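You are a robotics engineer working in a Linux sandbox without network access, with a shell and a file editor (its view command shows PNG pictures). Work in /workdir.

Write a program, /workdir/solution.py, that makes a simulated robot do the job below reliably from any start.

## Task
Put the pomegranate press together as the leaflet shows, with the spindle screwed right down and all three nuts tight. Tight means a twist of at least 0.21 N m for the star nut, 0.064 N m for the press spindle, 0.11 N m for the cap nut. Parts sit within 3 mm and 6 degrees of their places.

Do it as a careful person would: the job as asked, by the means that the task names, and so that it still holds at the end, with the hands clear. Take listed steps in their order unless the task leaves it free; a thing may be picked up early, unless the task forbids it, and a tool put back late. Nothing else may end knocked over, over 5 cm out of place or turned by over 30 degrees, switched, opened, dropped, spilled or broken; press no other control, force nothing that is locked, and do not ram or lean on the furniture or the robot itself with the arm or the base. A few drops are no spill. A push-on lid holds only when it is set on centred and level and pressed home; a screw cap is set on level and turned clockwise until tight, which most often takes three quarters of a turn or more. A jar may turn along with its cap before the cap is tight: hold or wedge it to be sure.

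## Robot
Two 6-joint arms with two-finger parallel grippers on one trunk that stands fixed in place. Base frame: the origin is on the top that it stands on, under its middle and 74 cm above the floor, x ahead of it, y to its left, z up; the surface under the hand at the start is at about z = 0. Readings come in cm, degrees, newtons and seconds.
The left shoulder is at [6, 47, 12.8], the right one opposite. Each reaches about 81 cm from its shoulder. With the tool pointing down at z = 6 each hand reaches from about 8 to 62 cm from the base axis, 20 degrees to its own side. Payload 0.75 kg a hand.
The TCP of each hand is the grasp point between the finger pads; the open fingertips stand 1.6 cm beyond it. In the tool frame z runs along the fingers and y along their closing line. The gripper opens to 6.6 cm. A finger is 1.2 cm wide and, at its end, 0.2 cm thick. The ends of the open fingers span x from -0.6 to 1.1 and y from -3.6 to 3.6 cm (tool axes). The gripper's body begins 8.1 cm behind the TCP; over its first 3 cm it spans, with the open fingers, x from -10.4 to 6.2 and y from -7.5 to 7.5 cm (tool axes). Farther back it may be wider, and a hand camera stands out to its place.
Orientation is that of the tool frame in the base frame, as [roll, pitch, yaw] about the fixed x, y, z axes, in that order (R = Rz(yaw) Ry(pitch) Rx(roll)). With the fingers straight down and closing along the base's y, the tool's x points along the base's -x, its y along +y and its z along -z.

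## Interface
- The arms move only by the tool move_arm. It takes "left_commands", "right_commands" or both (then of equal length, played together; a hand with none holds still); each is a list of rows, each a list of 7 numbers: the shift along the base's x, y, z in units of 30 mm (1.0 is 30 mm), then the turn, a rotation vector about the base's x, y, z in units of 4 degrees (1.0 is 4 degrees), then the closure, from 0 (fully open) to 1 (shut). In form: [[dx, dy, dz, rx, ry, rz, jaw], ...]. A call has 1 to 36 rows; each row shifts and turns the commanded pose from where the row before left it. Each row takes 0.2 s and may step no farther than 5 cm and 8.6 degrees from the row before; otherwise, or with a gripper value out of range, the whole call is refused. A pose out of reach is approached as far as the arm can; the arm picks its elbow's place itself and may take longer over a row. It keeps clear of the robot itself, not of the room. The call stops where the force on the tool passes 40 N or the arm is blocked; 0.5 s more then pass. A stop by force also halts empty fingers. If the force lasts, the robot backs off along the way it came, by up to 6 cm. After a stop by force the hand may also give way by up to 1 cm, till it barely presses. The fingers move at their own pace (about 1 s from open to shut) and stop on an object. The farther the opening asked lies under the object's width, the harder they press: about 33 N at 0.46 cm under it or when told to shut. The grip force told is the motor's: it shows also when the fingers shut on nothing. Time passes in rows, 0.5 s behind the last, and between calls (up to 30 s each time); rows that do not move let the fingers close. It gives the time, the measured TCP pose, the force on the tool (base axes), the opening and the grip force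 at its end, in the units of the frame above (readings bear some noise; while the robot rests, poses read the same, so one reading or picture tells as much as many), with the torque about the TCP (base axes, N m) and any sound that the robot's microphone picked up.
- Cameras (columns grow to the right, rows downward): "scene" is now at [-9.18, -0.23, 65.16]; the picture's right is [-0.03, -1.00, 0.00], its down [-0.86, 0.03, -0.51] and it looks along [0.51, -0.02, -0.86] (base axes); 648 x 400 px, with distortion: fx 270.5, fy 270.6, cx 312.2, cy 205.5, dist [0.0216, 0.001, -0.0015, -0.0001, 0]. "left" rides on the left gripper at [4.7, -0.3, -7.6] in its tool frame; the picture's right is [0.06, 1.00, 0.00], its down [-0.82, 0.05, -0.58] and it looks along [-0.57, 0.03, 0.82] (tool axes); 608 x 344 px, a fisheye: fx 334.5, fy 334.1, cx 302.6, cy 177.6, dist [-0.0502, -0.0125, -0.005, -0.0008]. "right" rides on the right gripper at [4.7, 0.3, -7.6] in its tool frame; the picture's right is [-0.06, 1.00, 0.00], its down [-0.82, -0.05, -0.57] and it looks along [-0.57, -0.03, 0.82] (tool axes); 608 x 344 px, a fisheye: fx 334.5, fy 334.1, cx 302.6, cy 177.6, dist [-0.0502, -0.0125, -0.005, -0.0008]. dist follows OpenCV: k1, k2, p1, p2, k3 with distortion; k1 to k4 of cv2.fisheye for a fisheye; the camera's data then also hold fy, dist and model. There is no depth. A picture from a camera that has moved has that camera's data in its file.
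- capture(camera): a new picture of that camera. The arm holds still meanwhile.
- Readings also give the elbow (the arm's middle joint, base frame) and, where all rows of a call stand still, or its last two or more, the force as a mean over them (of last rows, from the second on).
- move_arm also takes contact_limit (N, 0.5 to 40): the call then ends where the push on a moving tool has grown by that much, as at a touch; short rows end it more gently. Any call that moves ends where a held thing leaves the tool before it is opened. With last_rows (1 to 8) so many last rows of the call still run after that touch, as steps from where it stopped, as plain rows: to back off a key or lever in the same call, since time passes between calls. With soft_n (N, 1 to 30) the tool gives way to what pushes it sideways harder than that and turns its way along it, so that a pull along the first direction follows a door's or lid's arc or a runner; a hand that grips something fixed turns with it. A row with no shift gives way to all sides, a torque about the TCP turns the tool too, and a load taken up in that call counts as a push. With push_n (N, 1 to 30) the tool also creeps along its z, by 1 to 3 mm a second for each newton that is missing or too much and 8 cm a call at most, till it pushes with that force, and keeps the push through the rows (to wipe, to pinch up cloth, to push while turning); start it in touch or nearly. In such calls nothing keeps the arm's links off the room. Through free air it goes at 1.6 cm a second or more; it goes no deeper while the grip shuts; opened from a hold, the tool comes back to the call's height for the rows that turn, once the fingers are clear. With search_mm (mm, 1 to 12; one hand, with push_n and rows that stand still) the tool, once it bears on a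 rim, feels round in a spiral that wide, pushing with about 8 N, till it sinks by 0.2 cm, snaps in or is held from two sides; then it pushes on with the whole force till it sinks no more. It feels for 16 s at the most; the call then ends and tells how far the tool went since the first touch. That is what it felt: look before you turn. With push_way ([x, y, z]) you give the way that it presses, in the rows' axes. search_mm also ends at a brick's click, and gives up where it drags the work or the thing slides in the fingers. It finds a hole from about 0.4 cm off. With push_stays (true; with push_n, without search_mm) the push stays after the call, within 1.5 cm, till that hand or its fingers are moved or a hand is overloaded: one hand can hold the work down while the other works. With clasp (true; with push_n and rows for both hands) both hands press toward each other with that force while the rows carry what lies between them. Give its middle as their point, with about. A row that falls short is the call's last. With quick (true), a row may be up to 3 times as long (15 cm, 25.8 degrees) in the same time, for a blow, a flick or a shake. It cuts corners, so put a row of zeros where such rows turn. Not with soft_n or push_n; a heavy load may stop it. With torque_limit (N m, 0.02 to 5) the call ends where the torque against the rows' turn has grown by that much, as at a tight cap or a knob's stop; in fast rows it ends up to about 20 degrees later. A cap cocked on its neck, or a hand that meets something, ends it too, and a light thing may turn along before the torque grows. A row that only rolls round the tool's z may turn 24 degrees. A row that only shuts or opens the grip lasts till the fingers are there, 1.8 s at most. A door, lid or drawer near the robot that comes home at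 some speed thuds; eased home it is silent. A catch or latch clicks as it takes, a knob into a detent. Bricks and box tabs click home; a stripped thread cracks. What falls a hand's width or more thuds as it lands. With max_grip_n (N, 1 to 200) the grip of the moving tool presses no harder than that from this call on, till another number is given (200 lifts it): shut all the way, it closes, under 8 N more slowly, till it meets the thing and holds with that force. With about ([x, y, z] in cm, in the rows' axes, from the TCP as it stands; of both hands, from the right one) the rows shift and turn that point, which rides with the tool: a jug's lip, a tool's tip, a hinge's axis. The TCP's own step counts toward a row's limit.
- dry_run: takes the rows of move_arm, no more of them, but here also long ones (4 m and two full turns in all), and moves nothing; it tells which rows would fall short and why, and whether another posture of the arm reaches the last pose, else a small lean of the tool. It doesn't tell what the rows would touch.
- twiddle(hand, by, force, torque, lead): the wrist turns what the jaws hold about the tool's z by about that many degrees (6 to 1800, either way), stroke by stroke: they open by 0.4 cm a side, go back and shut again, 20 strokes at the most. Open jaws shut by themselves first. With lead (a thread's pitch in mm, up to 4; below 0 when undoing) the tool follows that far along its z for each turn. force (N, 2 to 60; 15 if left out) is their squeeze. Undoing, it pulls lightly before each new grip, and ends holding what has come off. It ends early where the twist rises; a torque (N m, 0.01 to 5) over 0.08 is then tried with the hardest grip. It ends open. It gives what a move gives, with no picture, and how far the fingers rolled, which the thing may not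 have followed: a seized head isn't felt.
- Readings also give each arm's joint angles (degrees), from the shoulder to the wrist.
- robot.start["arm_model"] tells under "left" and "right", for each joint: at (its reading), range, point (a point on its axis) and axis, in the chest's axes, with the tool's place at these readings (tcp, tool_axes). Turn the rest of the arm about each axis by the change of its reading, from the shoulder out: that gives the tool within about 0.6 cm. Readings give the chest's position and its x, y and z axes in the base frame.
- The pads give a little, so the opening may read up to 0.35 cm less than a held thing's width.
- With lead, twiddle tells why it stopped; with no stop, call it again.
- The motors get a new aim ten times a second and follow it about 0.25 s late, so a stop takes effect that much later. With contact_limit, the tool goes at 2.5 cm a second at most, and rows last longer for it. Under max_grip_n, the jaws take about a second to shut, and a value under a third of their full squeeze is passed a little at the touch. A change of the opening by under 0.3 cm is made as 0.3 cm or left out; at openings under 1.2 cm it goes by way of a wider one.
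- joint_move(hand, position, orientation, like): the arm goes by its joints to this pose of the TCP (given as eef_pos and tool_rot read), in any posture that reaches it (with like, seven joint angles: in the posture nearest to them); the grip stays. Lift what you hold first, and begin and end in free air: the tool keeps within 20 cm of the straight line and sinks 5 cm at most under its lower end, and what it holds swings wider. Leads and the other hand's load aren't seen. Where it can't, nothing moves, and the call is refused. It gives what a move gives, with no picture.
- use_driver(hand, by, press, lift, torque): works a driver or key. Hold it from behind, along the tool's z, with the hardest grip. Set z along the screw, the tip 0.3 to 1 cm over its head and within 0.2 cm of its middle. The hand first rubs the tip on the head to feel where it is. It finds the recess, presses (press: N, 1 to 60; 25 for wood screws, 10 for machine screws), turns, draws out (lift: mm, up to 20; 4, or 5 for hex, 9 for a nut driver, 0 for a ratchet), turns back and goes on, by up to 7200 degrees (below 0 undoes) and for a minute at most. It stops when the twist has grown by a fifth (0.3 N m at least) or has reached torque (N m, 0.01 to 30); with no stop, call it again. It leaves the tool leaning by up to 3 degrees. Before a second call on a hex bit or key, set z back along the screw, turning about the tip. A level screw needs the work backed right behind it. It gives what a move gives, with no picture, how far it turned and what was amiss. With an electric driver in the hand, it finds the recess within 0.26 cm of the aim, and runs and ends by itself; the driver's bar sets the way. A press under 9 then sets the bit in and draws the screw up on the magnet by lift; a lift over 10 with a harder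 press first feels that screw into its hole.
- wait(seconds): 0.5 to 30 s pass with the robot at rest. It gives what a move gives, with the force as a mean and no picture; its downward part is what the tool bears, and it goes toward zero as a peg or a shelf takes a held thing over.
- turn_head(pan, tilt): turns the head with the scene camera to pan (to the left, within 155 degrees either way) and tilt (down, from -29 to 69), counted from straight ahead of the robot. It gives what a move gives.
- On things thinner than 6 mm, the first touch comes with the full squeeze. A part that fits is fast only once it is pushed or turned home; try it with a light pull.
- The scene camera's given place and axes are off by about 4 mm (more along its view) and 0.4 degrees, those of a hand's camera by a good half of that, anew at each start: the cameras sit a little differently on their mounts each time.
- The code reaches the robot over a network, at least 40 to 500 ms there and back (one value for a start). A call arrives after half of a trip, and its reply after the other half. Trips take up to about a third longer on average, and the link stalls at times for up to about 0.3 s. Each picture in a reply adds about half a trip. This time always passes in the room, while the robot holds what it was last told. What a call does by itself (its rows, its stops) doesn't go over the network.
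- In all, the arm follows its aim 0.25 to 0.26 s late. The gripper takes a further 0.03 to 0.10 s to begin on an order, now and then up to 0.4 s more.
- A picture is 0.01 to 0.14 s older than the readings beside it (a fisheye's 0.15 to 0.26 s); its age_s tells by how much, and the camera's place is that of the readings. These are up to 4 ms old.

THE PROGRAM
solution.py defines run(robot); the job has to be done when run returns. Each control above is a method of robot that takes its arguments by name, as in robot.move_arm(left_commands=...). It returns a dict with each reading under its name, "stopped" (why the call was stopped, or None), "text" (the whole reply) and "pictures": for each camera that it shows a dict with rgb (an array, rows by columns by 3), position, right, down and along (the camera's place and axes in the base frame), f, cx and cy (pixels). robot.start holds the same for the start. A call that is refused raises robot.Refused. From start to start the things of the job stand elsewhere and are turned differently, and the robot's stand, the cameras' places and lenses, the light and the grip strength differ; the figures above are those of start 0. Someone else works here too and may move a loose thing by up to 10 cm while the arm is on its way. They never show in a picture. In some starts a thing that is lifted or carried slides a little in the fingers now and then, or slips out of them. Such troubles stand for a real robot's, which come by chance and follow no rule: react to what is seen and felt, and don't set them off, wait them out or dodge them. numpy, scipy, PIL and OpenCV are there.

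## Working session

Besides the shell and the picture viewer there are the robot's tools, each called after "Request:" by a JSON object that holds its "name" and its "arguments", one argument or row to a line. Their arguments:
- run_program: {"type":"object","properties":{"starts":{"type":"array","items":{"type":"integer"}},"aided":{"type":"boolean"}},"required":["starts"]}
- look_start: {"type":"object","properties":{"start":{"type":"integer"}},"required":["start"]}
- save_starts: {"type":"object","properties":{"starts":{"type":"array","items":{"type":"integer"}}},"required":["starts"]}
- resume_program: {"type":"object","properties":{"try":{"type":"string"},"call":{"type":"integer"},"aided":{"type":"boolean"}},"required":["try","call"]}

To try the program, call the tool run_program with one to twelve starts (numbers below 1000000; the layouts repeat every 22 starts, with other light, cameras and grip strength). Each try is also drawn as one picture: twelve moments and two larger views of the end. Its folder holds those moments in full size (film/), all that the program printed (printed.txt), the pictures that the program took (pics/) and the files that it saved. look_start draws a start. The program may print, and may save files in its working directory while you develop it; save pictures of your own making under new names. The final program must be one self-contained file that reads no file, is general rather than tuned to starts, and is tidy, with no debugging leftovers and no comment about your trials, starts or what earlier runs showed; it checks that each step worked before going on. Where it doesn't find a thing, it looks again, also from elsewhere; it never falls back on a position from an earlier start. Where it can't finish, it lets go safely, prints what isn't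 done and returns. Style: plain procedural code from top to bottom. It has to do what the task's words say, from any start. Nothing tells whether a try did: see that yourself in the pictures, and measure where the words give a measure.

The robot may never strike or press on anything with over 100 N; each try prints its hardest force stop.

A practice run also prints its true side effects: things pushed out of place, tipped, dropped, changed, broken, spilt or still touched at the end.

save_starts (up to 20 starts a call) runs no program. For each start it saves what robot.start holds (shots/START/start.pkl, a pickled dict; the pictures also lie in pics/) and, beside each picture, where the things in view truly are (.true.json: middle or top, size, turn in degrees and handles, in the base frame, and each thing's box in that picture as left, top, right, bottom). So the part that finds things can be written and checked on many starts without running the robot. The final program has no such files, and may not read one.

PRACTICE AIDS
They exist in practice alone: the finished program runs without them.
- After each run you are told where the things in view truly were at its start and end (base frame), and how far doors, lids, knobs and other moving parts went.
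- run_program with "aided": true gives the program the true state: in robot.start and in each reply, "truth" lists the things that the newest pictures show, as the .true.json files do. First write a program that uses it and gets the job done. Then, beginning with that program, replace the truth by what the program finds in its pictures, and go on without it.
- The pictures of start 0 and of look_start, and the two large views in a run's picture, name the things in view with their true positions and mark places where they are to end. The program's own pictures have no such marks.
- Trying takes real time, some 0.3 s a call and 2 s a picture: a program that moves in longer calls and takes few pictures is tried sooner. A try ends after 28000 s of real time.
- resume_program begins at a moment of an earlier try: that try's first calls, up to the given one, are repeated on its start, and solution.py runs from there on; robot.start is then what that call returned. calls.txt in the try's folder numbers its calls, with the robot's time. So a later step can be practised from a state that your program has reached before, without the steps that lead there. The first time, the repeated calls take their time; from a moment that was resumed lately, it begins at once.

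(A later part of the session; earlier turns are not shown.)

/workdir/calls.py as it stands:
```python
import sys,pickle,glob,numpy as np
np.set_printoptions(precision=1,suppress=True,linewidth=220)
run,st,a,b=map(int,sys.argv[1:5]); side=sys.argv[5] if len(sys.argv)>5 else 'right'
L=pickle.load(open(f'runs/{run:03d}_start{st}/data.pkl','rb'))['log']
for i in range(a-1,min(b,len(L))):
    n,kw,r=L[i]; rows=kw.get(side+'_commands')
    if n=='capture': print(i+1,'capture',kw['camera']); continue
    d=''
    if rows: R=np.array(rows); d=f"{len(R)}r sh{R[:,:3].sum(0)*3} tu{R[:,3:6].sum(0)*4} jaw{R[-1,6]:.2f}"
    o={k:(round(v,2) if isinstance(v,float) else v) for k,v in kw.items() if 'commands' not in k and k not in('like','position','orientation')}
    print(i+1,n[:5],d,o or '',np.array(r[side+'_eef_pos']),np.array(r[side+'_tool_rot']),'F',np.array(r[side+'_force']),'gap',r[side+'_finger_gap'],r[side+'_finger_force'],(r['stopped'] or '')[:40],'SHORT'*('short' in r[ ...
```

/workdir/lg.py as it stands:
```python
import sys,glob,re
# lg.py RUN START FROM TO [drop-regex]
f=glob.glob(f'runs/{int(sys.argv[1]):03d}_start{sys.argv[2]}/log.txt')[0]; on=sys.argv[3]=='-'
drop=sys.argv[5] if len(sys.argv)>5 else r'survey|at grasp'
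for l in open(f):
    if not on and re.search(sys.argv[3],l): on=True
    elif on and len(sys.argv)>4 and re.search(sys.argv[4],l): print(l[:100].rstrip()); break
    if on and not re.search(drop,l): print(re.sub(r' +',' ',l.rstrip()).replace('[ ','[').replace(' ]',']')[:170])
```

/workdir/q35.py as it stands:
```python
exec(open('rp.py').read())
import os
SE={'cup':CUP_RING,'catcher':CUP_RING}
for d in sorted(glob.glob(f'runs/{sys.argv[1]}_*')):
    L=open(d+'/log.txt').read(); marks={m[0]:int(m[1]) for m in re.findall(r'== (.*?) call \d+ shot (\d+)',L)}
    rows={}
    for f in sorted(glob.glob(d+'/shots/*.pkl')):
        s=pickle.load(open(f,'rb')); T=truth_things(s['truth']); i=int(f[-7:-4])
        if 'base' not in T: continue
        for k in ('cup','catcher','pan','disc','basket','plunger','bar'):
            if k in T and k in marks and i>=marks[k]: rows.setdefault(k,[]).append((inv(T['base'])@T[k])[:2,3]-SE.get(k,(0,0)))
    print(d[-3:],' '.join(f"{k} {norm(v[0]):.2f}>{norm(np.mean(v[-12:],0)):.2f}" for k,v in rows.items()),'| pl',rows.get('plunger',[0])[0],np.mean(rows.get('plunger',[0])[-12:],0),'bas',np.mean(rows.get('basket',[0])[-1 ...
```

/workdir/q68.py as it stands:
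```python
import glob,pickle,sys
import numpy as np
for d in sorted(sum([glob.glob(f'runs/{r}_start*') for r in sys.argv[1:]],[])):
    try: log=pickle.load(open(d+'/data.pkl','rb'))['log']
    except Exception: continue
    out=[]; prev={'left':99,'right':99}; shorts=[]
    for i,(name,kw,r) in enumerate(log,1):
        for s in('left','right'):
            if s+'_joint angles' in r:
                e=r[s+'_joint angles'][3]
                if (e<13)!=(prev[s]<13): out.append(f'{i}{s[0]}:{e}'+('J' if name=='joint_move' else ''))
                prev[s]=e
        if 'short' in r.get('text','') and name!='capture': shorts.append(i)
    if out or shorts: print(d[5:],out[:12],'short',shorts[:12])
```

Request:
{"name": "run_program", "arguments": {
  "starts": [1022,1023,1024,1025,1026,1027,1028,1029,1030,1031,1032,1033],
  "aided": true
}}

```text
start 1022: the program ran to its end; ended at 2143 s after 936 calls; force stops 0; side effects: none; picture: runs/073_start1022/film.png
truly, at the start (base frame, cm): press base middle [21.0, -9.5, 9.5], turned -67.0 degrees; juice cup middle [25.4, -40.5, 2.0], turned 153.0 degrees; seed catcher middle [19.5, -27.7, 1.0], turned 82.0 degrees; juice pan middle [43.4, 17.3, 0.8], turned -92.0 degrees; drain disc middle [21.0, 20.0, 0.6], turned 6.0 degrees; press basket middle [38.9, -2.3, 2.8], turned 124.0 degrees; press plunger middle [29.5, 12.2, 2.9], turned 54.0 degrees; spacer tube middle [46.5, -29.5, 5.3], turned -90.0 degrees; spacer tube middle [46.5, -34.5, 5.3], turned -90.0 degrees; crossbar middle [58.8, -40.0, 0.9], turned -75.0 degrees; washer middle [46.5, -45.3, 1.7], turned -90.0 degrees; washer middle [46.5, -49.9, 1.7], turned -90.0 degrees; hand grip middle [38.1, -28.3, 0.6], turned -166.0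 degrees; star nut middle [40.0, -14.7, 0.9], turned -98.0 degrees; star nut middle [38.5, -35.7, 0.9], turned 113.0 degrees; press spindle middle [46.5, -40.0, 4.9], turned -90.0 degrees
truly, at the end (base frame, cm): press base middle [21.0, -9.5, 9.5], turned -66.0 degrees; juice cup middle [16.3, -11.6, 3.4], turned -110.0 degrees; seed catcher middle [16.2, -11.6, 4.7], turned 129.0 degrees; juice pan middle [22.7, -8.8, 7.0], turned -67.0 degrees; drain disc middle [24.1, -8.2, 7.2], turned -76.0 degrees; press basket middle [24.1, -8.3, 9.4], turned -63.0 degrees; press plunger middle [24.1, -8.3, 10.7], turned 123.0 degrees; spacer tube middle [21.4, -1.9, 11.2], turned 136.0 degrees; spacer tube middle [26.8, -14.3, 11.2], turned -44.0 degrees; crossbar middle [24.1, -8.2, 16.7], turned 113.0 degrees; hand grip middle [24.1, -8.2, 20.4], turned 125.0 degrees; star nut middle [26.8, -14.4, 18.6], turned -79.0 degrees; star nut middle [21.4, -1.9, 18.6], turned 126.0 degrees; cap nut middle [24.1, -8.2, 21.9], turned 173.0 degrees; glazed scallop middle [27.4, 47.2, 1.4], turned 90.0 degrees; oil cruet middle [21.0, -66.0, 3.8], turned -90.0 degrees
['== cap call 935 shot 173 t=2133.9'] ['The press is put together.']

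start 1023: the program ran to its end; ended at 2203 s after 984 calls; force stops 0; side effects: none; picture: runs/073_start1023/film.png
truly, at the start (base frame, cm): press base middle [32.8, -17.7, 9.5], turned -87.0 degrees; juice cup middle [29.3, -38.6, 2.0], turned -146.0 degrees; seed catcher middle [17.8, -9.3, 1.0], turned -103.0 degrees; juice pan middle [44.2, 10.2, 0.8], turned 77.0 degrees; drain disc middle [28.2, -3.7, 0.6], turned 177.0 degrees; press basket middle [29.3, 5.7, 2.8], turned 114.0 degrees; press plunger middle [30.0, 17.3, 2.9], turned -78.0 degrees; spacer tube middle [47.8, -30.2, 5.3], turned -90.0 degrees; spacer tube middle [47.8, -35.2, 5.3], turned -90.0 degrees; crossbar middle [46.5, -18.3, 0.9], turned 86.0 degrees; washer middle [47.7, -46.0, 1.7], turned -90.0 degrees; washer middle [47.7, -50.6, 1.7], turned -90.0 degrees; hand grip middle [21.1, -45.0, 0.6], turned 180.0 degrees; star nut middle [36.1, -31.3, 0.9], turned -69.0 degrees; star nut middle [36.1, -37.1, 0.9], turned 88.0 degrees; press spindle middle [65.3, -25.8, 1.3], turned 54.0 degrees
truly, at the end (base frame, cm): press base middle [32.8, -17.7, 9.5], turned -87.0 degrees; juice cup middle [27.8, -18.0, 3.4], turned 51.0 degrees; seed catcher middle [27.7, -17.9, 4.7], turned -159.0 degrees; juice pan middle [34.5, -17.5, 7.0], turned -87.0 degrees; press basket middle [36.1, -17.5, 9.4], turned 165.0 degrees; press plunger middle [36.1, -17.5, 10.7], turned -166.0 degrees; spacer tube middle [35.7, -10.8, 11.2], turned 145.0 degrees; spacer tube middle [36.5, -24.3, 11.2], turned 49.0 degrees; crossbar middle [36.1, -17.5, 16.7], turned -87.0 degrees; washer middle [35.7, -10.7, 17.6], turned -48.0 degrees; washer middle [36.5, -24.3, 17.6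], turned -169.0 degrees; hand grip middle [36.1, -17.5, 20.4], turned -93.0 degrees; star nut middle [36.6, -24.3, 18.6], turned -24.0 degrees; star nut middle [35.7, -10.7, 18.6], turned 45.0 degrees; press spindle middle [36.1, -17.5, 17.9], turned -97.0 degrees; cap nut middle [36.1, -17.5, 21.9], turned 40.0 degrees
['== cap call 983 shot 180 t=2195.6'] ['The press is put together.']

start 1024: the program ran to its end; ended at 2458 s after 1001 calls; force stops 0; side effects: none; picture: runs/073_start1024/film.png
truly, at the start (base frame, cm): press base middle [35.9, -8.5, 9.5], turned -85.0 degrees; juice cup middle [58.1, -19.0, 2.0], turned -173.0 degrees; seed catcher middle [13.0, -18.2, 1.0], turned 0.0 degrees; juice pan middle [37.0, 11.4, 0.8], turned -88.0 degrees; drain disc middle [16.5, -8.1, 0.6], turned 33.0 degrees; press basket middle [23.4, 11.3, 2.8], turned 51.0 degrees; press plunger middle [6.5, 13.4, 2.9], turned -10.0 degrees; spacer tube middle [41.9, -25.1, 5.3], turned -89.0 degrees; spacer tube middle [41.9, -30.1, 5.3], turned -89.0 degrees; crossbar middle [28.8, -34.1, 0.9], turned -101.0 degrees; washer middle [42.1, -40.9, 1.7], turned -89.0 degrees; washer middle [42.2, -45.5, 1.7], turned -89.0 degrees; hand grip middle [18.9, -39.5, 0.6], turned 97.0 degrees; star nut middle [35.6, -23.3, 0.9], turned 94.0 degrees; star nut middle [35.6, -36.0, 0.9], turned 96.0 degrees; press spindle middle [44.6, -34.9, 2.1], turned 152.0 degrees
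truly, at the end (base frame, cm): press base middle [33.0, -10.8, 9.5], turned -61.0 degrees; juice cup middle [28.6, -13.1, 3.4], turned -159.0 degrees; seed catcher middle [28.7, -13.0, 4.7], turned 14.0 degrees; juice pan middle [34.7, -9.8, 7.0], turned -61.0 degrees; press basket middle [36.1, -9.0, 9.4], turned -27.0 degrees; press plunger middle [36.1, -9.0, 10.7], turned -43.0 degrees; spacer tube middle [32.8, -3.1, 11.2], turned 66.0 degrees; spacer tube middle [39.3, -15.1, 11.2], turned 156.0 degrees; crossbar middle [36.0, -9.1, 16.7], turned -62.0 degrees; washer middle [32.8, -3.2, 17.6], turned -126.0 degrees; washer middle [39.3, -15.1, 17.6], turned -108.0 degrees; hand grip middle [36.0, -9.1, 20.4], turned -158.0 degrees; star nut middle [39.2, -15.1, 18.6], turned -70.0 degrees; star nut middle [32.7, -3.2, 18.6], turned 150.0 degrees; press spindle middle [36.0, -9.1, 17.9], turned 115.0 degrees; cap nut middle [36.0, -9.1, 21.9], turned 96.0 degrees
['== cap call 1000 shot 178 t=2450.2'] ['Trouble: the pan is not where it was seen.', 'The press is put together.']

start 1025: the program ran to its end; ended at 2460 s after 1026 calls; force stops 0; side effects: none; picture: runs/073_start1025/film.png
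truly, at the start (base frame, cm): press base middle [33.2, -10.1, 9.5], turned -78.0 degrees; juice cup middle [19.3, -26.6, 2.0], turned -102.0 degrees; seed catcher middle [18.0, -18.4, 1.0], turned -105.0 degrees; juice pan middle [42.3, 12.9, 0.8], turned -88.0 degrees; drain disc middle [23.8, 17.0, 0.6], turned 157.0 degrees; press basket middle [12.3, 12.9, 2.8], turned -156.0 degrees; press plunger middle [34.2, 26.7, 2.9], turned -176.0 degrees; spacer tube middle [47.3, -25.2, 5.3], turned -91.0 degrees; spacer tube middle [47.2, -30.2, 5.3], turned -91.0 degrees; crossbar middle [34.5, -31.5, 0.9], turned -90.0 degrees; washer middle [47.0, -41.0, 1.7], turned -91.0 degrees; washer middle [46.9, -45.6, 1.7], turned -91.0 degrees; hand grip middle [24.1, -47.9, 0.6], turned 167.0 degrees; star nut middle [39.2, -25.4, 0.9], turned 94.0 degrees; star nut middle [40.4, -31.1, 0.9], turned -15.0 degrees; press spindle middle [60.7, -38.1, 1.3], turned 119.0 degrees
truly, at the end (base frame, cm): press base middle [32.3, -11.9, 9.5], turned -69.0 degrees; juice cup middle [27.6, -13.7, 3.4], turned -136.0 degrees; seed catcher middle [27.7, -13.7, 4.7], turned -123.0 degrees; juice pan middle [34.0, -11.2, 7.0], turned -69.0 degrees; press basket middle [35.6, -10.6, 9.4], turned -75.0 degrees; press plunger middle [35.5, -10.6, 10.7], turned -49.0 degrees; spacer tube middle [33.0, -4.4, 11.2], turned 73.0 degrees; spacer tube middle [38.0, -17.0, 11.2], turned 44.0 degrees; crossbar middle [35.5, -10.6, 16.7], turned -69.0 degrees; hand grip middle [35.5, -10.6, 20.4], turned -64.0 degrees; star nut middle [37.9, -17.0, 18.6], turned 59.0 degrees; star nut middle [33.0, -4.4, 18.6], turned 101.0 degrees; press spindle middle [35.5, -10.6, 17.9], turned 113.0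 degrees; cap nut middle [35.5, -10.6, 21.9], turned -81.0 degrees; glazed scallop middle [27.4, 52.2, 1.4], turned 90.0 degrees; oil cruet middle [21.0, -61.0, 3.8], turned -90.0 degrees
['== cap call 1025 shot 189 t=2452.2'] ['The press is put together.']

start 1026: the program ran to its end; ended at 2106 s after 989 calls; force stops 0; side effects: none; picture: runs/073_start1026/film.png
truly, at the start (base frame, cm): press base middle [29.3, -16.6, 9.5], turned -95.0 degrees; juice cup middle [59.6, -45.9, 2.0], turned 108.0 degrees; seed catcher middle [16.8, -32.3, 1.0], turned 19.0 degrees; juice pan middle [41.8, 6.8, 0.8], turned 68.0 degrees; drain disc middle [14.4, -9.8, 0.6], turned -43.0 degrees; press basket middle [26.3, 2.6, 2.8], turned -103.0 degrees; press plunger middle [25.7, 17.9, 2.9], turned 34.0 degrees; spacer tube middle [46.5, -29.5, 5.3], turned -90.0 degrees; spacer tube middle [46.5, -34.5, 5.3], turned -90.0 degrees; crossbar middle [30.1, -36.2, 0.9], turned -76.0 degrees; washer middle [46.5, -45.3, 1.7], turned -90.0 degrees; washer middle [46.5, -49.9, 1.7], turned -90.0 degrees; hand grip middle [20.6, -46.7, 0.6], turned -101.0 degrees; star nut middle [45.7, -12.8, 0.9], turned -16.0 degrees; star nut middle [45.9, -23.8, 0.9], turned -144.0 degrees; press spindle middle [52.3, -35.4, 1.3], turned 46.0 degrees
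truly, at the end (base frame, cm): press base middle [29.3, -16.6, 9.5], turned -96.0 degrees; juice cup middle [24.3, -16.0, 3.4], turned -154.0 degrees; seed catcher middle [24.3, -15.9, 4.7], turned -59.0 degrees; juice pan middle [31.1, -16.7, 7.0], turned -96.0 degrees; drain disc middle [32.6, -16.8, 7.2], turned 153.0 degrees; press basket middle [32.7, -16.8, 9.4], turned 9.0 degrees; press plunger middle [32.5, -16.9, 10.7], turned -34.0 degrees; spacer tube middle [33.3, -10.1, 11.2], turned 106.0 degrees; spacer tube middle [32.0, -23.7, 11.2], turned 113.0 degrees; crossbar middle [32.6, -17.0, 16.7], turned -96.0 degrees; hand grip middle [32.5, -17.0, 20.4], turned 9.0 degrees; star nut middle [32.0, -23.7, 18.6], turned -118.0 degrees; star nut middle [33.3, -10.2, 18.6], turned 119.0 degrees; cap nut middle [32.6, -17.0, 21.9], turned 14.0 degrees; glazed scallop middle [27.4, 47.2, 1.4], turned 90.0 degrees; oil cruet middle [21.0, -66.0, 3.8], turned -90.0 degrees
['== cap call 988 shot 189 t=2099.2'] ['The press is put together.']

start 1027: the program ran to its end; ended at 2185 s after 1011 calls; force stops 0; side effects: none; picture: runs/073_start1027/film.png
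truly, at the start (base frame, cm): press base middle [27.9, -6.2, 9.5], turned -103.0 degrees; juice cup middle [42.6, -3.3, 2.0], turned -5.0 degrees; seed catcher middle [19.3, -25.4, 1.0], turned -88.0 degrees; juice pan middle [36.7, 18.0, 0.8], turned 66.0 degrees; drain disc middle [18.8, 18.1, 0.6], turned -51.0 degrees; press basket middle [12.0, 7.5, 2.8], turned -173.0 degrees; press plunger middle [19.3, 30.7, 2.9], turned 76.0 degrees; spacer tube middle [41.5, -24.5, 5.3], turned -90.0 degrees; spacer tube middle [41.5, -29.5, 5.3], turned -90.0 degrees; crossbar middle [52.4, -28.7, 0.9], turned -81.0 degrees; washer middle [41.5, -40.3, 1.7], turned -90.0 degrees; washer middle [41.5, -44.9, 1.7], turned -90.0 degrees; hand grip middle [23.6, -49.8, 0.6], turned -51.0 degrees; star nut middle [30.5, -28.8, 0.9], turned 112.0 degrees; star nut middle [33.0, -35.0, 0.9], turned -15.0 degrees; press spindle middle [41.5, -35.0, 4.9], turned -90.0 degrees
truly, at the end (base frame, cm): press base middle [26.0, -9.5, 9.5], turned -101.0 degrees; juice cup middle [21.1, -8.5, 3.4], turned -90.0 degrees; seed catcher middle [21.0, -8.5, 4.7], turned 49.0 degrees; juice pan middle [27.8, -9.9, 7.0], turned -101.0 degrees; press basket middle [29.3, -10.2, 9.4], turned 177.0 degrees; press plunger middle [29.3, -10.1, 10.7], turned 125.0 degrees; spacer tube middle [30.7, -3.5, 11.2], turned 71.0 degrees; spacer tube middle [28.1, -16.8, 11.2], turned -64.0 degrees; crossbar middle [29.3, -10.2, 16.7], turned -101.0 degrees; hand grip middle [29.3, -10.2, 20.4], turned 54.0 degrees; star nut middle [30.7, -3.5, 18.6], turned -132.0 degrees; star nut middle [28.0, -16.8, 18.6], turned 54.0 degrees; cap nut middle [29.3, -10.2, 21.9], turned 157.0 degrees; tasting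 pick middle [40.3, 53.4, 4.3], turned -90.0 degrees; tasting pick middle [40.3, 48.9, 4.3], turned -90.0 degrees; glazed scallop middle [22.4, 52.2, 1.4], turned 90.0 degrees
['== cap call 1010 shot 180 t=2176.4'] ['The press is put together.']

start 1028: the program ran to its end; ended at 2610 s after 1056 calls; force stops 0; side effects: none; picture: runs/073_start1028/film.png
truly, at the start (base frame, cm): press base middle [32.0, -6.1, 9.5], turned -93.0 degrees; juice cup middle [17.9, -15.3, 2.0], turned 14.0 degrees; seed catcher middle [51.1, -45.8, 1.0], turned -8.0 degrees; juice pan middle [34.2, 13.1, 0.8], turned -179.0 degrees; drain disc middle [10.2, 25.2, 0.6], turned -34.0 degrees; press basket middle [17.4, 14.0, 2.8], turned 107.0 degrees; press plunger middle [34.5, 26.9, 2.9], turned 16.0 degrees; spacer tube middle [48.7, -17.5, 5.3], turned -89.0 degrees; spacer tube middle [48.8, -22.5, 5.3], turned -89.0 degrees; crossbar middle [22.7, -31.4, 0.9], turned 58.0 degrees; washer middle [49.0, -33.3, 1.7], turned -89.0 degrees; washer middle [49.0, -37.9, 1.7], turned -89.0 degrees; hand grip middle [23.5, -44.5, 0.6], turned 177.0 degrees; star nut middle [37.2, -33.6, 0.9], turned -5.0 degrees; star nut middle [36.6, -39.2, 0.9], turned -27.0 degrees; press spindle middle [53.0, -29.8, 1.3], turned -44.0 degrees
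truly, at the end (base frame, cm): press base middle [29.7, -11.4, 9.5], turned -78.0 degrees; juice cup middle [24.8, -12.4, 3.4], turned -169.0 degrees; seed catcher middle [24.7, -12.4, 4.7], turned -38.0 degrees; juice pan middle [31.5, -11.0, 7.0], turned -78.0 degrees; press basket middle [33.0, -10.6, 9.4], turned -102.0 degrees; press plunger middle [33.1, -10.6, 10.7], turned -32.0 degrees; spacer tube middle [31.7, -4.0, 11.2], turned 80.0 degrees; spacer tube middle [34.4, -17.5, 11.2], turned -47.0 degrees; crossbar middle [33.0, -10.8, 16.7], turned 102.0 degrees; washer middle [31.6, -4.1, 17.6], turned -132.0 degrees; washer middle [34.4, -17.4, 17.6], turned -25.0 degrees; hand grip middle [33.0, -10.8, 20.4], turned 42.0 degrees; star nut middle [31.7, -4.1, 18.6], turned 43.0 degrees; star nut middle [34.4, -17.4, 18.6], turned -127.0 degrees; press spindle middle [33.0, -10.8, 17.9], turned -138.0 degrees; cap nut middle [33.0, -10.8, 21.9], turned -148.0 degrees
['== cap call 1055 shot 190 t=2602.2'] ['Trouble: the star 2 is not where it was seen.', 'Trouble: the grip is not on its seat.', 'The press is put together.']

start 1029: the program ran to its end; ended at 2356 s after 976 calls; force stops 0; side effects: none; picture: runs/073_start1029/film.png
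truly, at the start (base frame, cm): press base middle [32.1, -15.0, 9.5], turned -90.0 degrees; juice cup middle [55.1, -22.6, 2.0], turned 33.0 degrees; seed catcher middle [45.5, -18.4, 1.0], turned 102.0 degrees; juice pan middle [36.6, 8.6, 0.8], turned 53.0 degrees; drain disc middle [37.7, 29.1, 0.6], turned 152.0 degrees; press basket middle [14.1, -7.4, 2.8], turned 9.0 degrees; press plunger middle [17.8, 7.1, 2.9], turned -91.0 degrees; spacer tube middle [50.7, -30.2, 5.3], turned -96.0 degrees; spacer tube middle [50.2, -35.2, 5.3], turned -96.0 degrees; crossbar middle [34.8, -39.5, 0.9], turned -88.0 degrees; washer middle [49.0, -46.0, 1.7], turned -96.0 degrees; washer middle [48.6, -50.5, 1.7], turned -96.0 degrees; hand grip middle [22.6, -32.5, 0.6], turned -131.0 degrees; star nut middle [41.7, -31.8, 0.9], turned 79.0 degrees; star nut middle [35.7, -27.8, 0.9], turned 95.0 degrees; press spindle middle [49.6, -40.7, 4.9], turned -96.0 degrees
truly, at the end (base frame, cm): press base middle [32.1, -15.0, 9.5], turned -90.0 degrees; juice cup middle [27.1, -15.0, 3.4], turned 106.0 degrees; seed catcher middle [27.1, -15.0, 4.7], turned 57.0 degrees; juice pan middle [33.8, -15.0, 7.0], turned -90.0 degrees; drain disc middle [35.4, -15.1, 7.2], turned -76.0 degrees; press basket middle [35.4, -15.1, 9.4], turned 54.0 degrees; press plunger middle [35.4, -15.1, 10.7], turned -16.0 degrees; spacer tube middle [35.4, -8.2, 11.2], turned -67.0 degrees; spacer tube middle [35.5, -21.8, 11.2], turned 38.0 degrees; crossbar middle [35.5, -15.0, 16.7], turned -90.0 degrees; hand grip middle [35.4, -15.0, 20.4], turned -161.0 degrees; star nut middle [35.5, -21.8, 18.6], turned 64.0 degrees; star nut middle [35.4, -8.2, 18.6], turned -155.0 degrees; press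 spindle middle [35.5, -15.0, 17.9], turned -162.0 degrees; cap nut middle [35.5, -15.0, 21.9], turned 117.0 degrees; glazed scallop middle [27.4, 47.2, 1.4], turned 90.0 degrees
['== cap call 975 shot 184 t=2348.2'] ['Trouble: there is no room to take the star 1.', 'The press is put together.']

start 1030: the program ran to its end; ended at 2572 s after 993 calls; force stops 0; side effects: none; picture: runs/073_start1030/film.png
truly, at the start (base frame, cm): press base middle [30.3, -7.0, 9.5], turned -83.0 degrees; juice cup middle [26.2, -24.3, 2.0], turned 99.0 degrees; seed catcher middle [8.5, -16.0, 1.0], turned -143.0 degrees; juice pan middle [45.0, 13.3, 0.8], turned 95.0 degrees; drain disc middle [30.4, 27.5, 0.6], turned 94.0 degrees; press basket middle [24.4, 8.1, 2.8], turned -83.0 degrees; press plunger middle [14.4, 16.0, 2.9], turned 140.0 degrees; spacer tube middle [46.5, -24.5, 5.3], turned -90.0 degrees; spacer tube middle [46.5, -29.5, 5.3], turned -90.0 degrees; crossbar middle [46.7, -6.1, 0.9], turned 115.0 degrees; washer middle [46.5, -40.3, 1.7], turned -90.0 degrees; washer middle [46.5, -44.9, 1.7], turned -90.0 degrees; hand grip middle [20.9, -45.6, 0.6], turned -127.0 degrees; star nut middle [49.5, -18.7, 0.9], turned -129.0 degrees; star nut middle [39.2, -37.9, 0.9], turned 111.0 degrees; press spindle middle [61.0, -32.8, 1.3], turned -10.0 degrees
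truly, at the end (base frame, cm): press base middle [29.4, -10.6, 9.5], turned -78.0 degrees; juice cup middle [24.5, -11.6, 3.4], turned -170.0 degrees; seed catcher middle [24.4, -11.7, 4.7], turned -85.0 degrees; juice pan middle [31.3, -10.2, 7.0], turned -78.0 degrees; drain disc middle [32.8, -9.9, 7.2], turned -122.0 degrees; press basket middle [32.8, -9.9, 9.4], turned -119.0 degrees; press plunger middle [32.9, -10.0, 10.7], turned 121.0 degrees; spacer tube middle [31.4, -3.2, 11.2], turned 79.0 degrees; spacer tube middle [34.1, -16.7, 11.2], turned 88.0 degrees; crossbar middle [32.8, -10.0, 16.7], turned 101.0 degrees; hand grip middle [32.8, -10.0, 20.4], turned 9.0 degrees; star nut middle [34.1, -16.6, 18.6], turned 170.0 degrees; star nut middle [31.4, -3.3, 18.6], turned 20.0 degrees; cap nut middle [32.8, -10.0, 21.9], turned 23.0 degrees; oil cruet middle [21.0, -61.0, 3.8], turned -90.0 degrees; glazed scallop middle [27.4, 52.2, 1.4], turned 90.0 degrees
['== cap call 992 shot 177 t=2563.2'] ['The press is put together.']

start 1031: the program ran to its end; ended at 2081 s after 984 calls; force stops 0; side effects: none; picture: runs/073_start1031/film.png
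truly, at the start (base frame, cm): press base middle [29.3, -9.9, 9.5], turned -1.0 degrees; juice cup middle [43.1, -11.7, 2.0], turned -78.0 degrees; seed catcher middle [22.3, -28.2, 1.0], turned 72.0 degrees; juice pan middle [39.2, 16.8, 0.8], turned -86.0 degrees; drain disc middle [12.7, 15.6, 0.6], turned -31.0 degrees; press basket middle [10.9, -7.5, 2.8], turned -159.0 degrees; press plunger middle [24.4, 20.0, 2.9], turned 120.0 degrees; spacer tube middle [41.5, -24.5, 5.3], turned -90.0 degrees; spacer tube middle [41.5, -29.5, 5.3], turned -90.0 degrees; crossbar middle [29.5, -31.5, 0.9], turned -90.0 degrees; washer middle [41.5, -40.3, 1.7], turned -90.0 degrees; washer middle [41.5, -44.9, 1.7], turned -90.0 degrees; hand grip middle [12.7, -24.1, 0.6], turned -30.0 degrees; star nut middle [41.8, -18.4, 0.9], turned -174.0 degrees; star nut middle [34.3, -39.8, 0.9], turned -92.0 degrees; press spindle middle [47.6, -29.8, 1.3], turned -119.0 degrees
truly, at the end (base frame, cm): press base middle [29.3, -9.9, 9.5], turned -1.0 degrees; juice cup middle [29.1, -14.9, 3.4], turned 73.0 degrees; seed catcher middle [29.1, -14.8, 4.7], turned -46.0 degrees; juice pan middle [29.4, -8.0, 7.0], turned -1.0 degrees; drain disc middle [29.4, -6.4, 7.2], turned 10.0 degrees; press basket middle [29.5, -6.4, 9.4], turned 3.0 degrees; press plunger middle [29.4, -6.4, 10.7], turned 102.0 degrees; spacer tube middle [22.6, -6.3, 11.2], turned -79.0 degrees; crossbar middle [29.5, -6.4, 16.7], turned -2.0 degrees; hand grip middle [29.5, -6.5, 20.4], turned -81.0 degrees; star nut middle [36.2, -6.7, 18.6], turned 105.0 degrees; star nut middle [22.6, -6.3, 18.6], turned 30.0 degrees; cap nut middle [29.5, -6.5, 21.9], turned 49.0 degrees; tasting pick middle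 [40.3, 53.4, 4.3], turned -90.0 degrees; tasting pick middle [40.3, 48.9, 4.3], turned -90.0 degrees; glazed scallop middle [22.4, 52.2, 1.4], turned 90.0 degrees
['== cap call 983 shot 180 t=2072.4'] ['Trouble: a straight move is out of reach.', 'The press is put together.']

start 1032: the program ran to its end; ended at 2479 s after 1099 calls; force stops 0; side effects: none; picture: runs/073_start1032/film.png
truly, at the start (base frame, cm): press base middle [39.1, -8.9, 9.5], turned -1.0 degrees; juice cup middle [17.7, -17.0, 2.0], turned -96.0 degrees; seed catcher middle [21.6, -42.2, 1.0], turned -157.0 degrees; juice pan middle [41.3, 19.8, 0.8], turned 63.0 degrees; drain disc middle [7.3, 16.6, 0.6], turned -9.0 degrees; press basket middle [23.4, -5.6, 2.8], turned -63.0 degrees; press plunger middle [18.5, 5.3, 2.9], turned 140.0 degrees; spacer tube middle [46.5, -24.5, 5.3], turned -90.0 degrees; spacer tube middle [46.5, -29.5, 5.3], turned -90.0 degrees; crossbar middle [14.9, -31.6, 0.9], turned -18.0 degrees; washer middle [46.5, -40.3, 1.7], turned -90.0 degrees; washer middle [46.5, -44.9, 1.7], turned -90.0 degrees; hand grip middle [32.3, -35.9, 0.6], turned 154.0 degrees; star nut middle [29.7, -23.4, 0.9], turned 85.0 degrees; star nut middle [36.2, -26.9, 0.9], turned 79.0 degrees; press spindle middle [60.0, -32.7, 1.3], turned -177.0 degrees
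truly, at the end (base frame, cm): press base middle [35.0, -13.0, 9.5], turned -20.0 degrees; juice cup middle [33.2, -17.6, 3.4], turned 55.0 degrees; seed catcher middle [33.3, -17.6, 4.7], turned 41.0 degrees; juice pan middle [35.6, -11.3, 7.0], turned -20.0 degrees; drain disc middle [36.1, -9.8, 7.2], turned -180.0 degrees; press basket middle [36.0, -9.7, 9.4], turned -65.0 degrees; press plunger middle [36.2, -9.7, 10.7], turned -28.0 degrees; spacer tube middle [29.7, -7.5, 11.2], turned -13.0 degrees; spacer tube middle [42.5, -12.1, 11.2], turned 32.0 degrees; crossbar middle [36.0, -9.8, 16.7], turned 160.0 degrees; hand grip middle [36.0, -9.8, 20.4], turned -79.0 degrees; star nut middle [42.5, -12.1, 18.6], turned 0.0 degrees; star nut middle [29.7, -7.5, 18.6], turned 103.0 degrees; press spindle middle [36.0, -9.8, 17.9], turned -81.0 degrees; cap nut middle [36.0, -9.8, 21.9], turned -21.0 degrees; oil cruet middle [21.0, -61.0, 3.8], turned -90.0 degrees
['== cap call 1098 shot 198 t=2471.8'] ['The press is put together.']

start 1033: the program ran to its end; ended at 2264 s after 865 calls; force stops 0; side effects: none; picture: runs/073_start1033/film.png
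truly, at the start (base frame, cm): press base middle [29.5, -15.7, 9.5], turned 174.0 degrees; juice cup middle [4.8, -28.5, 2.0], turned -121.0 degrees; seed catcher middle [48.9, -25.1, 1.0], turned 90.0 degrees; juice pan middle [34.3, 6.0, 0.8], turned -178.0 degrees; drain disc middle [25.8, 23.7, 0.6], turned -145.0 degrees; press basket middle [17.7, 0.1, 2.8], turned -67.0 degrees; press plunger middle [11.4, 16.6, 2.9], turned 91.0 degrees; spacer tube middle [41.5, -29.5, 5.3], turned -90.0 degrees; spacer tube middle [41.5, -34.5, 5.3], turned -90.0 degrees; crossbar middle [14.8, -18.8, 0.9], turned 97.0 degrees; washer middle [41.4, -45.3, 1.7], turned -90.0 degrees; hand grip middle [20.3, -36.8, 0.6], turned 120.0 degrees; star nut middle [33.2, -29.5, 0.9], turned 95.0 degrees; star nut middle [32.2, -39.9, 0.9], turned -88.0 degrees; press spindle middle [49.2, -46.8, 1.3], turned 93.0 degrees; cap nut middle [18.5, -43.7, 0.9], turned -71.0 degrees
truly, at the end (base frame, cm): press base middle [29.6, -15.8, 9.5], turned 173.0 degrees; juice cup middle [30.2, -10.8, 3.4], turned 103.0 degrees; seed catcher middle [30.2, -10.8, 4.7], turned -175.0 degrees; juice pan middle [29.4, -17.5, 7.0], turned 173.0 degrees; drain disc middle [29.2, -19.0, 7.2], turned 179.0 degrees; press basket middle [29.2, -19.0, 9.4], turned -57.0 degrees; press plunger middle [29.2, -19.1, 10.7], turned -108.0 degrees; spacer tube middle [36.0, -19.9, 11.2], turned -36.0 degrees; spacer tube middle [22.4, -18.4, 11.2], turned -7.0 degrees; crossbar middle [29.2, -19.1, 16.7], turned -6.0 degrees; hand grip middle [29.2, -19.1, 20.4], turned 164.0 degrees; star nut middle [35.9, -19.9, 18.6], turned 27.0 degrees; star nut middle [22.4, -18.3, 18.6], turned 9.0 degrees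; cap nut middle [29.2, -19.1, 21.9], turned 37.0 degrees; tasting pick middle [40.3, 48.4, 4.3], turned -90.0 degrees; tasting pick middle [40.3, 43.9, 4.3], turned -90.0 degrees
['== cap call 864 shot 167 t=2255.3'] ['The press is put together.']
```

```bash
cd /workdir && python q35.py 073; for s in $(seq 1022 1033); do echo "-- $s"; grep -E "^Trouble|^  \? |!!|dragged" runs/073_start$s/log.txt | cut -c1-200; done; python q68.py 073
```

```text
022 cup 0.05>0.15 catcher 0.11>0.24 pan 0.15>0.08 disc 0.10>0.08 basket 0.08>0.18 plunger 0.13>0.18 bar 0.04>0.08 | pl [ 0.11 -0.08] [ 0.16 -0.08] bas [ 0.16 -0.08]
023 cup 0.11>0.04 catcher 0.20>0.12 pan 0.08>0.16 disc 0.12>0.12 basket 0.11>0.10 plunger 0.15>0.10 bar 0.15>0.10 | pl [-0.13 -0.09] [-0.03 -0.09] bas [-0.03 -0.09]
024 cup 0.05>0.13 catcher 0.05>0.24 pan 0.05>0.16 disc 0.00>0.20 basket 0.10>0.20 plunger 0.10>0.20 bar 0.23>0.06 | pl [-0.09  0.05] [-0.07  0.18] bas [-0.07  0.18]
025 cup 0.10>0.03 catcher 0.07>0.07 pan 0.11>0.05 disc 0.03>0.09 basket 0.14>0.11 plunger 0.03>0.04 bar 0.09>0.09 | pl [0.03 0.02] [-0.02  0.04] bas [-0.05  0.1 ]
026 cup 0.10>0.08 catcher 0.07>0.18 pan 0.04>0.09 disc 0.09>0.18 basket 0.09>0.16 plunger 0.13>0.19 bar 0.09>0.09 | pl [-0.09 -0.1 ] [-0.04 -0.19] bas [-0.16  0.  ]
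027 cup 0.12>0.05 catcher 0.05>0.13 pan 0.05>0.05 disc 0.06>0.06 basket 0.08>0.06 plunger 0.06>0.06 bar 0.06>0.06 | pl [ 0.06 -0.03] [-0.04 -0.05] bas [ 0.06 -0.03]
028 cup 0.05>0.04 catcher 0.12>0.12 pan 0.03>0.03 disc 0.08>0.14 basket 0.08>0.10 plunger 0.16>0.12 bar 0.06>0.11 | pl [-0.16 -0.01] [-0.08  0.09] bas [-0.1  -0.01]
029 cup 0.10>0.00 catcher 0.14>0.00 pan 0.10>0.12 disc 0.10>0.14 basket 0.20>0.14 plunger 0.14>0.14 bar 0.10>0.00 | pl [ 0.1 -0.1] [ 0.1 -0.1] bas [ 0.1 -0.1]
030 cup 0.04>0.04 catcher 0.17>0.12 pan 0.13>0.12 disc 0.07>0.07 basket 0.07>0.07 plunger 0.17>0.20 bar 0.13>0.13 | pl [0.04 0.17] [0.14 0.15] bas [0.02 0.07]
031 cup 0.01>0.11 catcher 0.15>0.15 pan 0.07>0.11 disc 0.11>0.11 basket 0.04>0.17 plunger 0.04>0.11 bar 0.14>0.17 | pl [0.04 0.  ] [0.04 0.1 ] bas [0.14 0.1 ]
032 cup 0.09>0.13 catcher 0.15>0.10 pan 0.08>0.02 disc 0.11>0.06 basket 0.11>0.19 plunger 0.04>0.11 bar 0.16>0.16 | pl [0.03 0.02] [-0.    0.11] bas [-0.19  0.04]
033 cup 0.08>0.04 catcher 0.11>0.04 pan 0.09>0.11 disc 0.24>0.18 basket 0.19>0.18 plunger 0.10>0.08 bar 0.10>0.10 | pl [-0.05 -0.09] [-0.01 -0.08] bas [ 0.01 -0.18]
-- 1022
-- 1023
-- 1024
  dragged -6.8 [-6. -2.  0.] [ 38.95  -8.57 -85.37] [ 35.41  -9.62 -63.29] 0.43 [ 35.53  -9.62 -61.9 ] -0.7520934468906901
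Trouble: the pan is not where it was seen.
  ? call 148 shot 39 t 388.1 est [37.94 11.41 -0.02] [([42.3, 16.2, 0.0], 0)]
-- 1025
  dragged -6.8 [-1. -2.  0.] [ 36.78 -10.06 -79.22] [ 35.55 -11.28 -71.98] 0.43 [ 35.74 -11.3  -70.41] -1.2288439399425712
-- 1026
-- 1027
  dragged -6.8 [-2. -3.  0.] [  31.64   -7.18 -103.39] [  29.57  -10.25 -103.19] 0.43 [  29.7   -10.35 -100.83] -1.4909529992154518
-- 1028
  dragged -6.8 [-3. -5.  0.] [ 35.4   -6.39 -90.72] [ 32.48 -10.99 -81.31] 0.46 [ 33.28 -10.92 -78.87] -1.4793859944909329
Trouble: the star 2 is not where it was seen.
  ? call 629 shot 132 t 1521.6 est [ 36.84 -39.24   0.01] [([31.6, -4.1, 17.7], 0), ([42.3, -39.1, 0.0], 0)]
Trouble: the grip is not on its seat.
  ? call 922 shot 172 t 2259.3 est [ 33.14 -10.85  20.63] [([32.9, -10.9, 20.8], 8)]
-- 1029
Trouble: there is no room to take the star 1.
  ? call 463 shot 116 t 1136.5 est [ 35.58 -28.     0.04] [([41.7, -31.8, 0.0], 0), ([35.7, -27.8, 0.0], 0)]
-- 1030
  dragged -6.8 [-1. -4.  0.] [ 33.63  -6.77 -81.85] [ 32.47 -10.15 -78.45] 0.46 [ 32.77  -9.98 -78.48] -0.9673297783989909
-- 1031
Trouble: a straight move is out of reach.
  ? call 481 shot 115 t 1060.4 est [36.19 -6.3  20.56] [([36.2, -6.6, 20.8], 0), ([41.4, -45.1, 1.6], 0)]
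-- 1032
  dragged 6.8 [-4. -6.  0.] [39.14 -5.92 -1.18] [ 36.75 -10.02 -24.74] 0.48 [ 37.02  -9.5  -29.36] 0.16847155981687933
  dragged -6.8 [-1. -2.  0.] [ 36.92  -9.36 -28.87] [ 35.8  -10.17 -19.82] 0.47 [ 35.99 -10.3  -20.22] -1.1050637649726127
-- 1033
```

```bash
cd /workdir && python lg.py 073 1031 '== bar' '== washer 2' | cut -c1-200; python calls.py 73 1031 474 484 right | cut -c1-220; python lg.py 073 1028 '== spindle' '== grip' | cut -c1-200; for s in $(seq 1022 1033); do grep -h "tighten" runs/073_start$s/log.txt | awk '{printf "%s ",$2}'; echo; done
```

```text
== bar call 428 shot 99 t=955.6
 grasp 1.97
 look 0.41 0.8 [-0.05 -0.12 -0.04] 0
 look 0.42 0.8 [-0.02 -0.03 -0.05] 0
 look 0.41 0.79 [-0. 0.07 -0.01] 0
 gap 1.42 32.8
 held 0.44 14 [-0. -0. -0. -0. 0. -0.14]
 line up 0.45 [0.45 -0. 1.3 -0.22 179.94 0.]
 held 0.43 14 [-0. -0. -0. 0. 0. -0.04]
 est-true (mid) [-0.14 -0.06 -0.01] tilt 0.3 0.0 yaw
 down 0.8 0.13 0.4 [0.05 0.08] [-1.3, -3.1, 0.3]
 held 0.3 40 [0.02 -0.01 0. 0.01 -0.09 -0.27]
 threaded 0.3 [-1.1 -1.1] 1.6 | true [-6.76 -0.02 17.9] tilt 1 yaw 52 base [29.4 -6.5 -1.]
 down 0.3 0 0.31 [0.07 0.06] [3.6, 8.0, 4.0]
 held 0.28 40 [-0.01 0. -0.01 0. -0.16 0.22]
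 threaded 0.28 [-1.19 -1.19] 0.3 | true [-6.76 -0.02 17.8] tilt 0 yaw 52 base [29.4 -6.5 -1.]
 seated 0.50@-0.04 0.50@0.02 0.39@0.09 [-0.05 -0.02] | true [-6.76 -0.02 17.6] tilt 0 yaw 52 base [29.4 -6.5 -1.]
== washer 1 call 457 shot 107 t=1013.4
 grasp 1.97
 look 0.41 0.8 [-0.03 -0.06 -0.04] 0
 look 0.38 0.8 [0.02 -0.02 -0.03] 0
 look 0.42 0.79 [-0.01 0.01 -0.04] 0
 gap 1.4 32.6
 held 0.35 14 [0. -0. 0. 0. 0. -0.07]
 line up 0.44 [0.45 -0. 1.3 -0.11 179.88 -0.]
 held 0.33 14 [0. -0.01 -0. -0. -0. -0.39]
 est-true (mid) [-0.15 0.09 -0.17] tilt 0.3 0.0 yaw
 down 0.8 0.13 0.62 [0.05 -0.04] [-2.3, -1.9, 1.5]
 held 0.23 45 [0.04 -0.03 0.01 0.34 -19.99 -1.93]
 threaded 0.23 [-0.84 -0.84] 19.1 | true [6.84 0.02 18.3] tilt 2 yaw -66 base [29.4 -6.5 -1.]
 down 0.3 0 0.4 [0.03 -0.05] [6.6, 10.7, 2.6]
 held 0.22 45 [0.02 0.02 0.88 -0. 0. 1.39]
 threaded 0.22 [-0.23 -0.23] 19.8 | true [6.84 0.02 18.1] tilt 0 yaw -66 base [29.4 -6.5 -1.]
 held 0.23 45 [-0.01 -0. -0.9 -0. 0.03 -0.09]
 line up 0.45 [0.39 -0.02 1.31 -1.54 159.91 -0.04]
Trouble: a straight move is out of reach.
 ? call 481 shot 115 t 1060.4 est [36.19 -6.3 20.56] [([36.2, -6.6, 20.8], 0), ([41.4, -45.1, 1.6], 0)]
 held 0.44 40 [-0.01 0. -0.58 0.01 0.03 0.05]
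 grasp 2.45
 look 0.39 0.75 [-0.31 0. 0.02] 0
 look 0.4 0.7 [-0.08 0.01 -0.] 0
 look 0.32 0.69 [0.02 0.03 -0.02] 0
 gap 1.4 33.1
 held 0.34 14 [-0.03 -0.01 -0.08 -0.01 0.03 -0.06]
 line up 0.4 [0.48 -0.01 1.38 -0.09 179.92 0.01]
 held 0.33 14 [-0. 0. -0. -0.01 0. 0.43]
 est-true (mid) [-0.03 0.08 -0.32] tilt 0.3 1.0 yaw
 down 0.8 0.13 0.51 [-0.03 0.06] [-6.9, -8.2, -3.8]
 held 0.21 45 [0. -0. 0. -0. 0.02 -0.23]
 threaded 0.21 [-0.98 -0.98] 1.6 | true [6.85 -0.08 18.3] tilt 3 yaw -38 base [29.4 -6.5 -1.]
 down 0.3 0 0.0 [-0.02 0.01] [8.4, 10.2, 3.9]
 held 0.17 45 [0.01 0.01 0.01 0.01 0.11 0.75]
 threaded 0.17 [-1.48 -1.48] 0.5 | true [6.85 -0.08 17.8] tilt 2 yaw -38 base [29.4 -6.5 -1.]
 seated 0.28@-0.13 0.27@0.12 0.20@0.29 [-0.03 0.01] | true [6.74 -0.08 17.6] tilt 0 yaw -38 base [29.4 -6.5 -1.]
== washer 2 call 524 shot 125 t=1156.6
474 move_ 5r sh[-0. -0.  0.] tu[0. 0. 0.] jaw1.00  [36.9 -6.5 20.8] [-178.4    3.1  177.1] F [ 0.8  1.4 -0.1] gap 1.4 32.9  
475 move_ 5r sh[-0.  0.  0.] tu[-0.  -0.  -0.1] jaw1.00  [36.9 -6.5 20.8] [-178.4    3.   177.2] F [-4.1 -4.8 -4.5] gap 1.4 33.1  
476 move_ 35r sh[ 0.2  0.1 -2.1] tu[-2.2  1.5  0. ] jaw1.00  [36.8 -6.4 19.6] [-176.9    2.   177.4] F [-2.3 -1.9  1.5] gap 1.4 32.8  
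477 capture right
478 move_ 4r sh[-0.2 -0.3  1.5] tu[ 3.2 -2.   0. ] jaw1.00  [36.9 -6.5 19.3] [-178.5    2.7  177.5] F [ 6.6 10.7  2.6] gap 1.4 33.2  
479 capture right
480 move_ 9r sh[-0.1  0.1  2. ] tu[-0.7  0.8 -0.1] jaw1.00  [36.8 -6.4 22.1] [-178.7    2.7  176.9] F [-3.  -4.1 -4.8] gap 1.4 33.0  
481 capture right
482 move_ 9r sh[-0.1 -0.   2.9] tu[ 0.5 -0.1 -0.7] jaw1.00  [36.8 -6.3 24.8] [-179.1    2.5  176.3] F [6.3 7.6 4.1] gap 1.4 33.0  
483 move_ 36r sh[-23.3 -13.8 -13.1] tu[ 0.5 -0.4  4.7] jaw1.00  [ 13.3 -21.   13.4] [ 179.2    3.8 -179.2] F [-0.9 -3.3 -1.4] gap 1.4 33.2  
484 move_ 11r sh[ 2.1  9.6 -6.2] tu[0.6 0.3 0.5] jaw1.00  [ 15.4 -11.2   6.5] [ 179.6    3.3 -178.6] F [ 0.5  0.  -1.5] gap 1.4 33.4  
== spindle call 876 shot 163 t=2072.2
 grasp 2.42
 look 0.52 0.9 [-0.1 0.03 0.08] -2
 look 0.47 0.8 [-0. -0.02 -0.02] 0
 look 0.37 0.82 [0. 0.03 0.03] 0
 gap 5.59 17.8
 held 0.45 72 [-0. -0. -0.01 -0.16 0.01 -0.07]
 line up 0.36 [0.3 -0. 1.26 -0.13 172.67 0.23]
 held 0.46 72 [-0. 0. 0. -0.14 -0.06 -0.05]
 est-true (mid) [-0.03 -0.03 0.1] tilt 0.7 1.0 yaw
 down 1.5 0.13 1.3 [-0.01 0.08] [-4.7, -7.5, -4.6]
 down 1.2 0 1.24 [0.14 0.02] [7.2, 10.4, 4.8]
 keying 1.15 1.11 -0.1 0.02
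 keying 1.15 1.05 -0.0 0.06
 keying 1.15 0.99 0.0 -0.0
 keying 1.15 0.98 -0.2 0.02
 keying 1.15 0.93 0.1 0.02
 keying 1.15 0.89 -0.0 0.04
 keying 1.15 0.84 0.1 0.04
 down -0.3 0 0.8 [0.03 -0.06] [-2.2, -3.7, 8.2]
 down -0.3 0.22 0.64 [0.03 -0.04] [-0.2, -1.4, 9.0]
 down -0.3 0.33 0.43 [0.1 0.03] [-3.1, -3.8, 10.1]
 down -0.3 0.45 0.17 [0.08 -0.06] [4.9, 7.1, 17.0]
 seated 0.24@0.37 0.26@0.71 0.31@1.31 [0.08 -0.18] | true [0.21 -0.2 20.81] tilt 8 yaw -37 base [33. -10.7 -78.]
 seated 0.33@0.81 0.26@0.85 0.25@0.95 [-0. 0.07] | true [0.21 -0.2 20.81] tilt 8 yaw -37 base [33. -10.7 -78.]
 seated 0.27@0.93 0.23@1.05 0.26@1.20 [0.02 -0.19] | true [0.21 -0.2 20.81] tilt 8 yaw -37 base [33. -10.7 -78.]
 seated 0.27@0.94 0.22@1.15 0.23@1.14 [0.2 0.02] | true [0.21 -0.2 20.81] tilt 8 yaw -37 base [33. -10.7 -78.]
Trouble: the grip is not on its seat.
 ? call 922 shot 172 t 2259.3 est [33.14 -10.85 20.63] [([32.9, -10.9, 20.8], 8)]
 grasp 2.97
 look 0.29 0.15 [-0.13 -0.29 0.18] -31
 look 0.28 0.46 [-0.01 0.09 0.15] 0
 look 0.3 0.35 [0. 0.01 0.06] 0
 gap 5.59 18.0
 held 0.28 72 [-0.03 -0.01 0. 0.17 0.04 -0.25]
 line up 0.42 [0.33 -0.01 1.25 0.39 -179.6 0.27]
 held 0.27 72 [-0. -0. 0.01 0.13 -0.02 0.35]
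 est-true (mid) [0.02 0.06 0.2] tilt 0.4 7.0 yaw
 down 1.5 0.13 1.57 [-0.01 0.14] [-1.3, -2.0, -0.8]
 down 1.2 0 1.32 [0.02 0.04] [7.5, 6.9, 4.0]
 keying 1.25 1.19 -0.0 -0.02
 keying 1.25 1.16 0.2 -0.01
 keying 1.25 1.13 -0.0 -0.01
 keying 1.25 0.81 -0.2 0.02
 down -0.3 0 0.62 [0.07 0.1] [6.3, 7.0, 2.9]
 down -0.3 0.22 0.28 [0.08 0.11] [0.9, 0.3, 4.8]
 seated 0.46@0.11 0.37@0.11 0.21@0.34 [0.04 -0.05] | true [0.1 -0.05 19.8] tilt 0 yaw 120 base [33. -10.7 -78.]
== grip call 956 shot 179 t=2378.3
0.33 0.34 0.22 0.24 
0.28 0.33 0.32 0.18 0.22 
0.34 0.32 0.19 0.27 
0.34 0.35 0.19 0.26 
0.3 0.3 0.17 0.22 
0.36 0.34 0.26 0.23 
0.34 0.33 0.2 0.33 
0.32 0.32 0.19 0.21 
0.33 0.34 0.16 0.21 
0.35 0.32 0.18 0.22 
0.35 0.32 0.17 0.22 
0.31 0.35 0.17 0.22 
```

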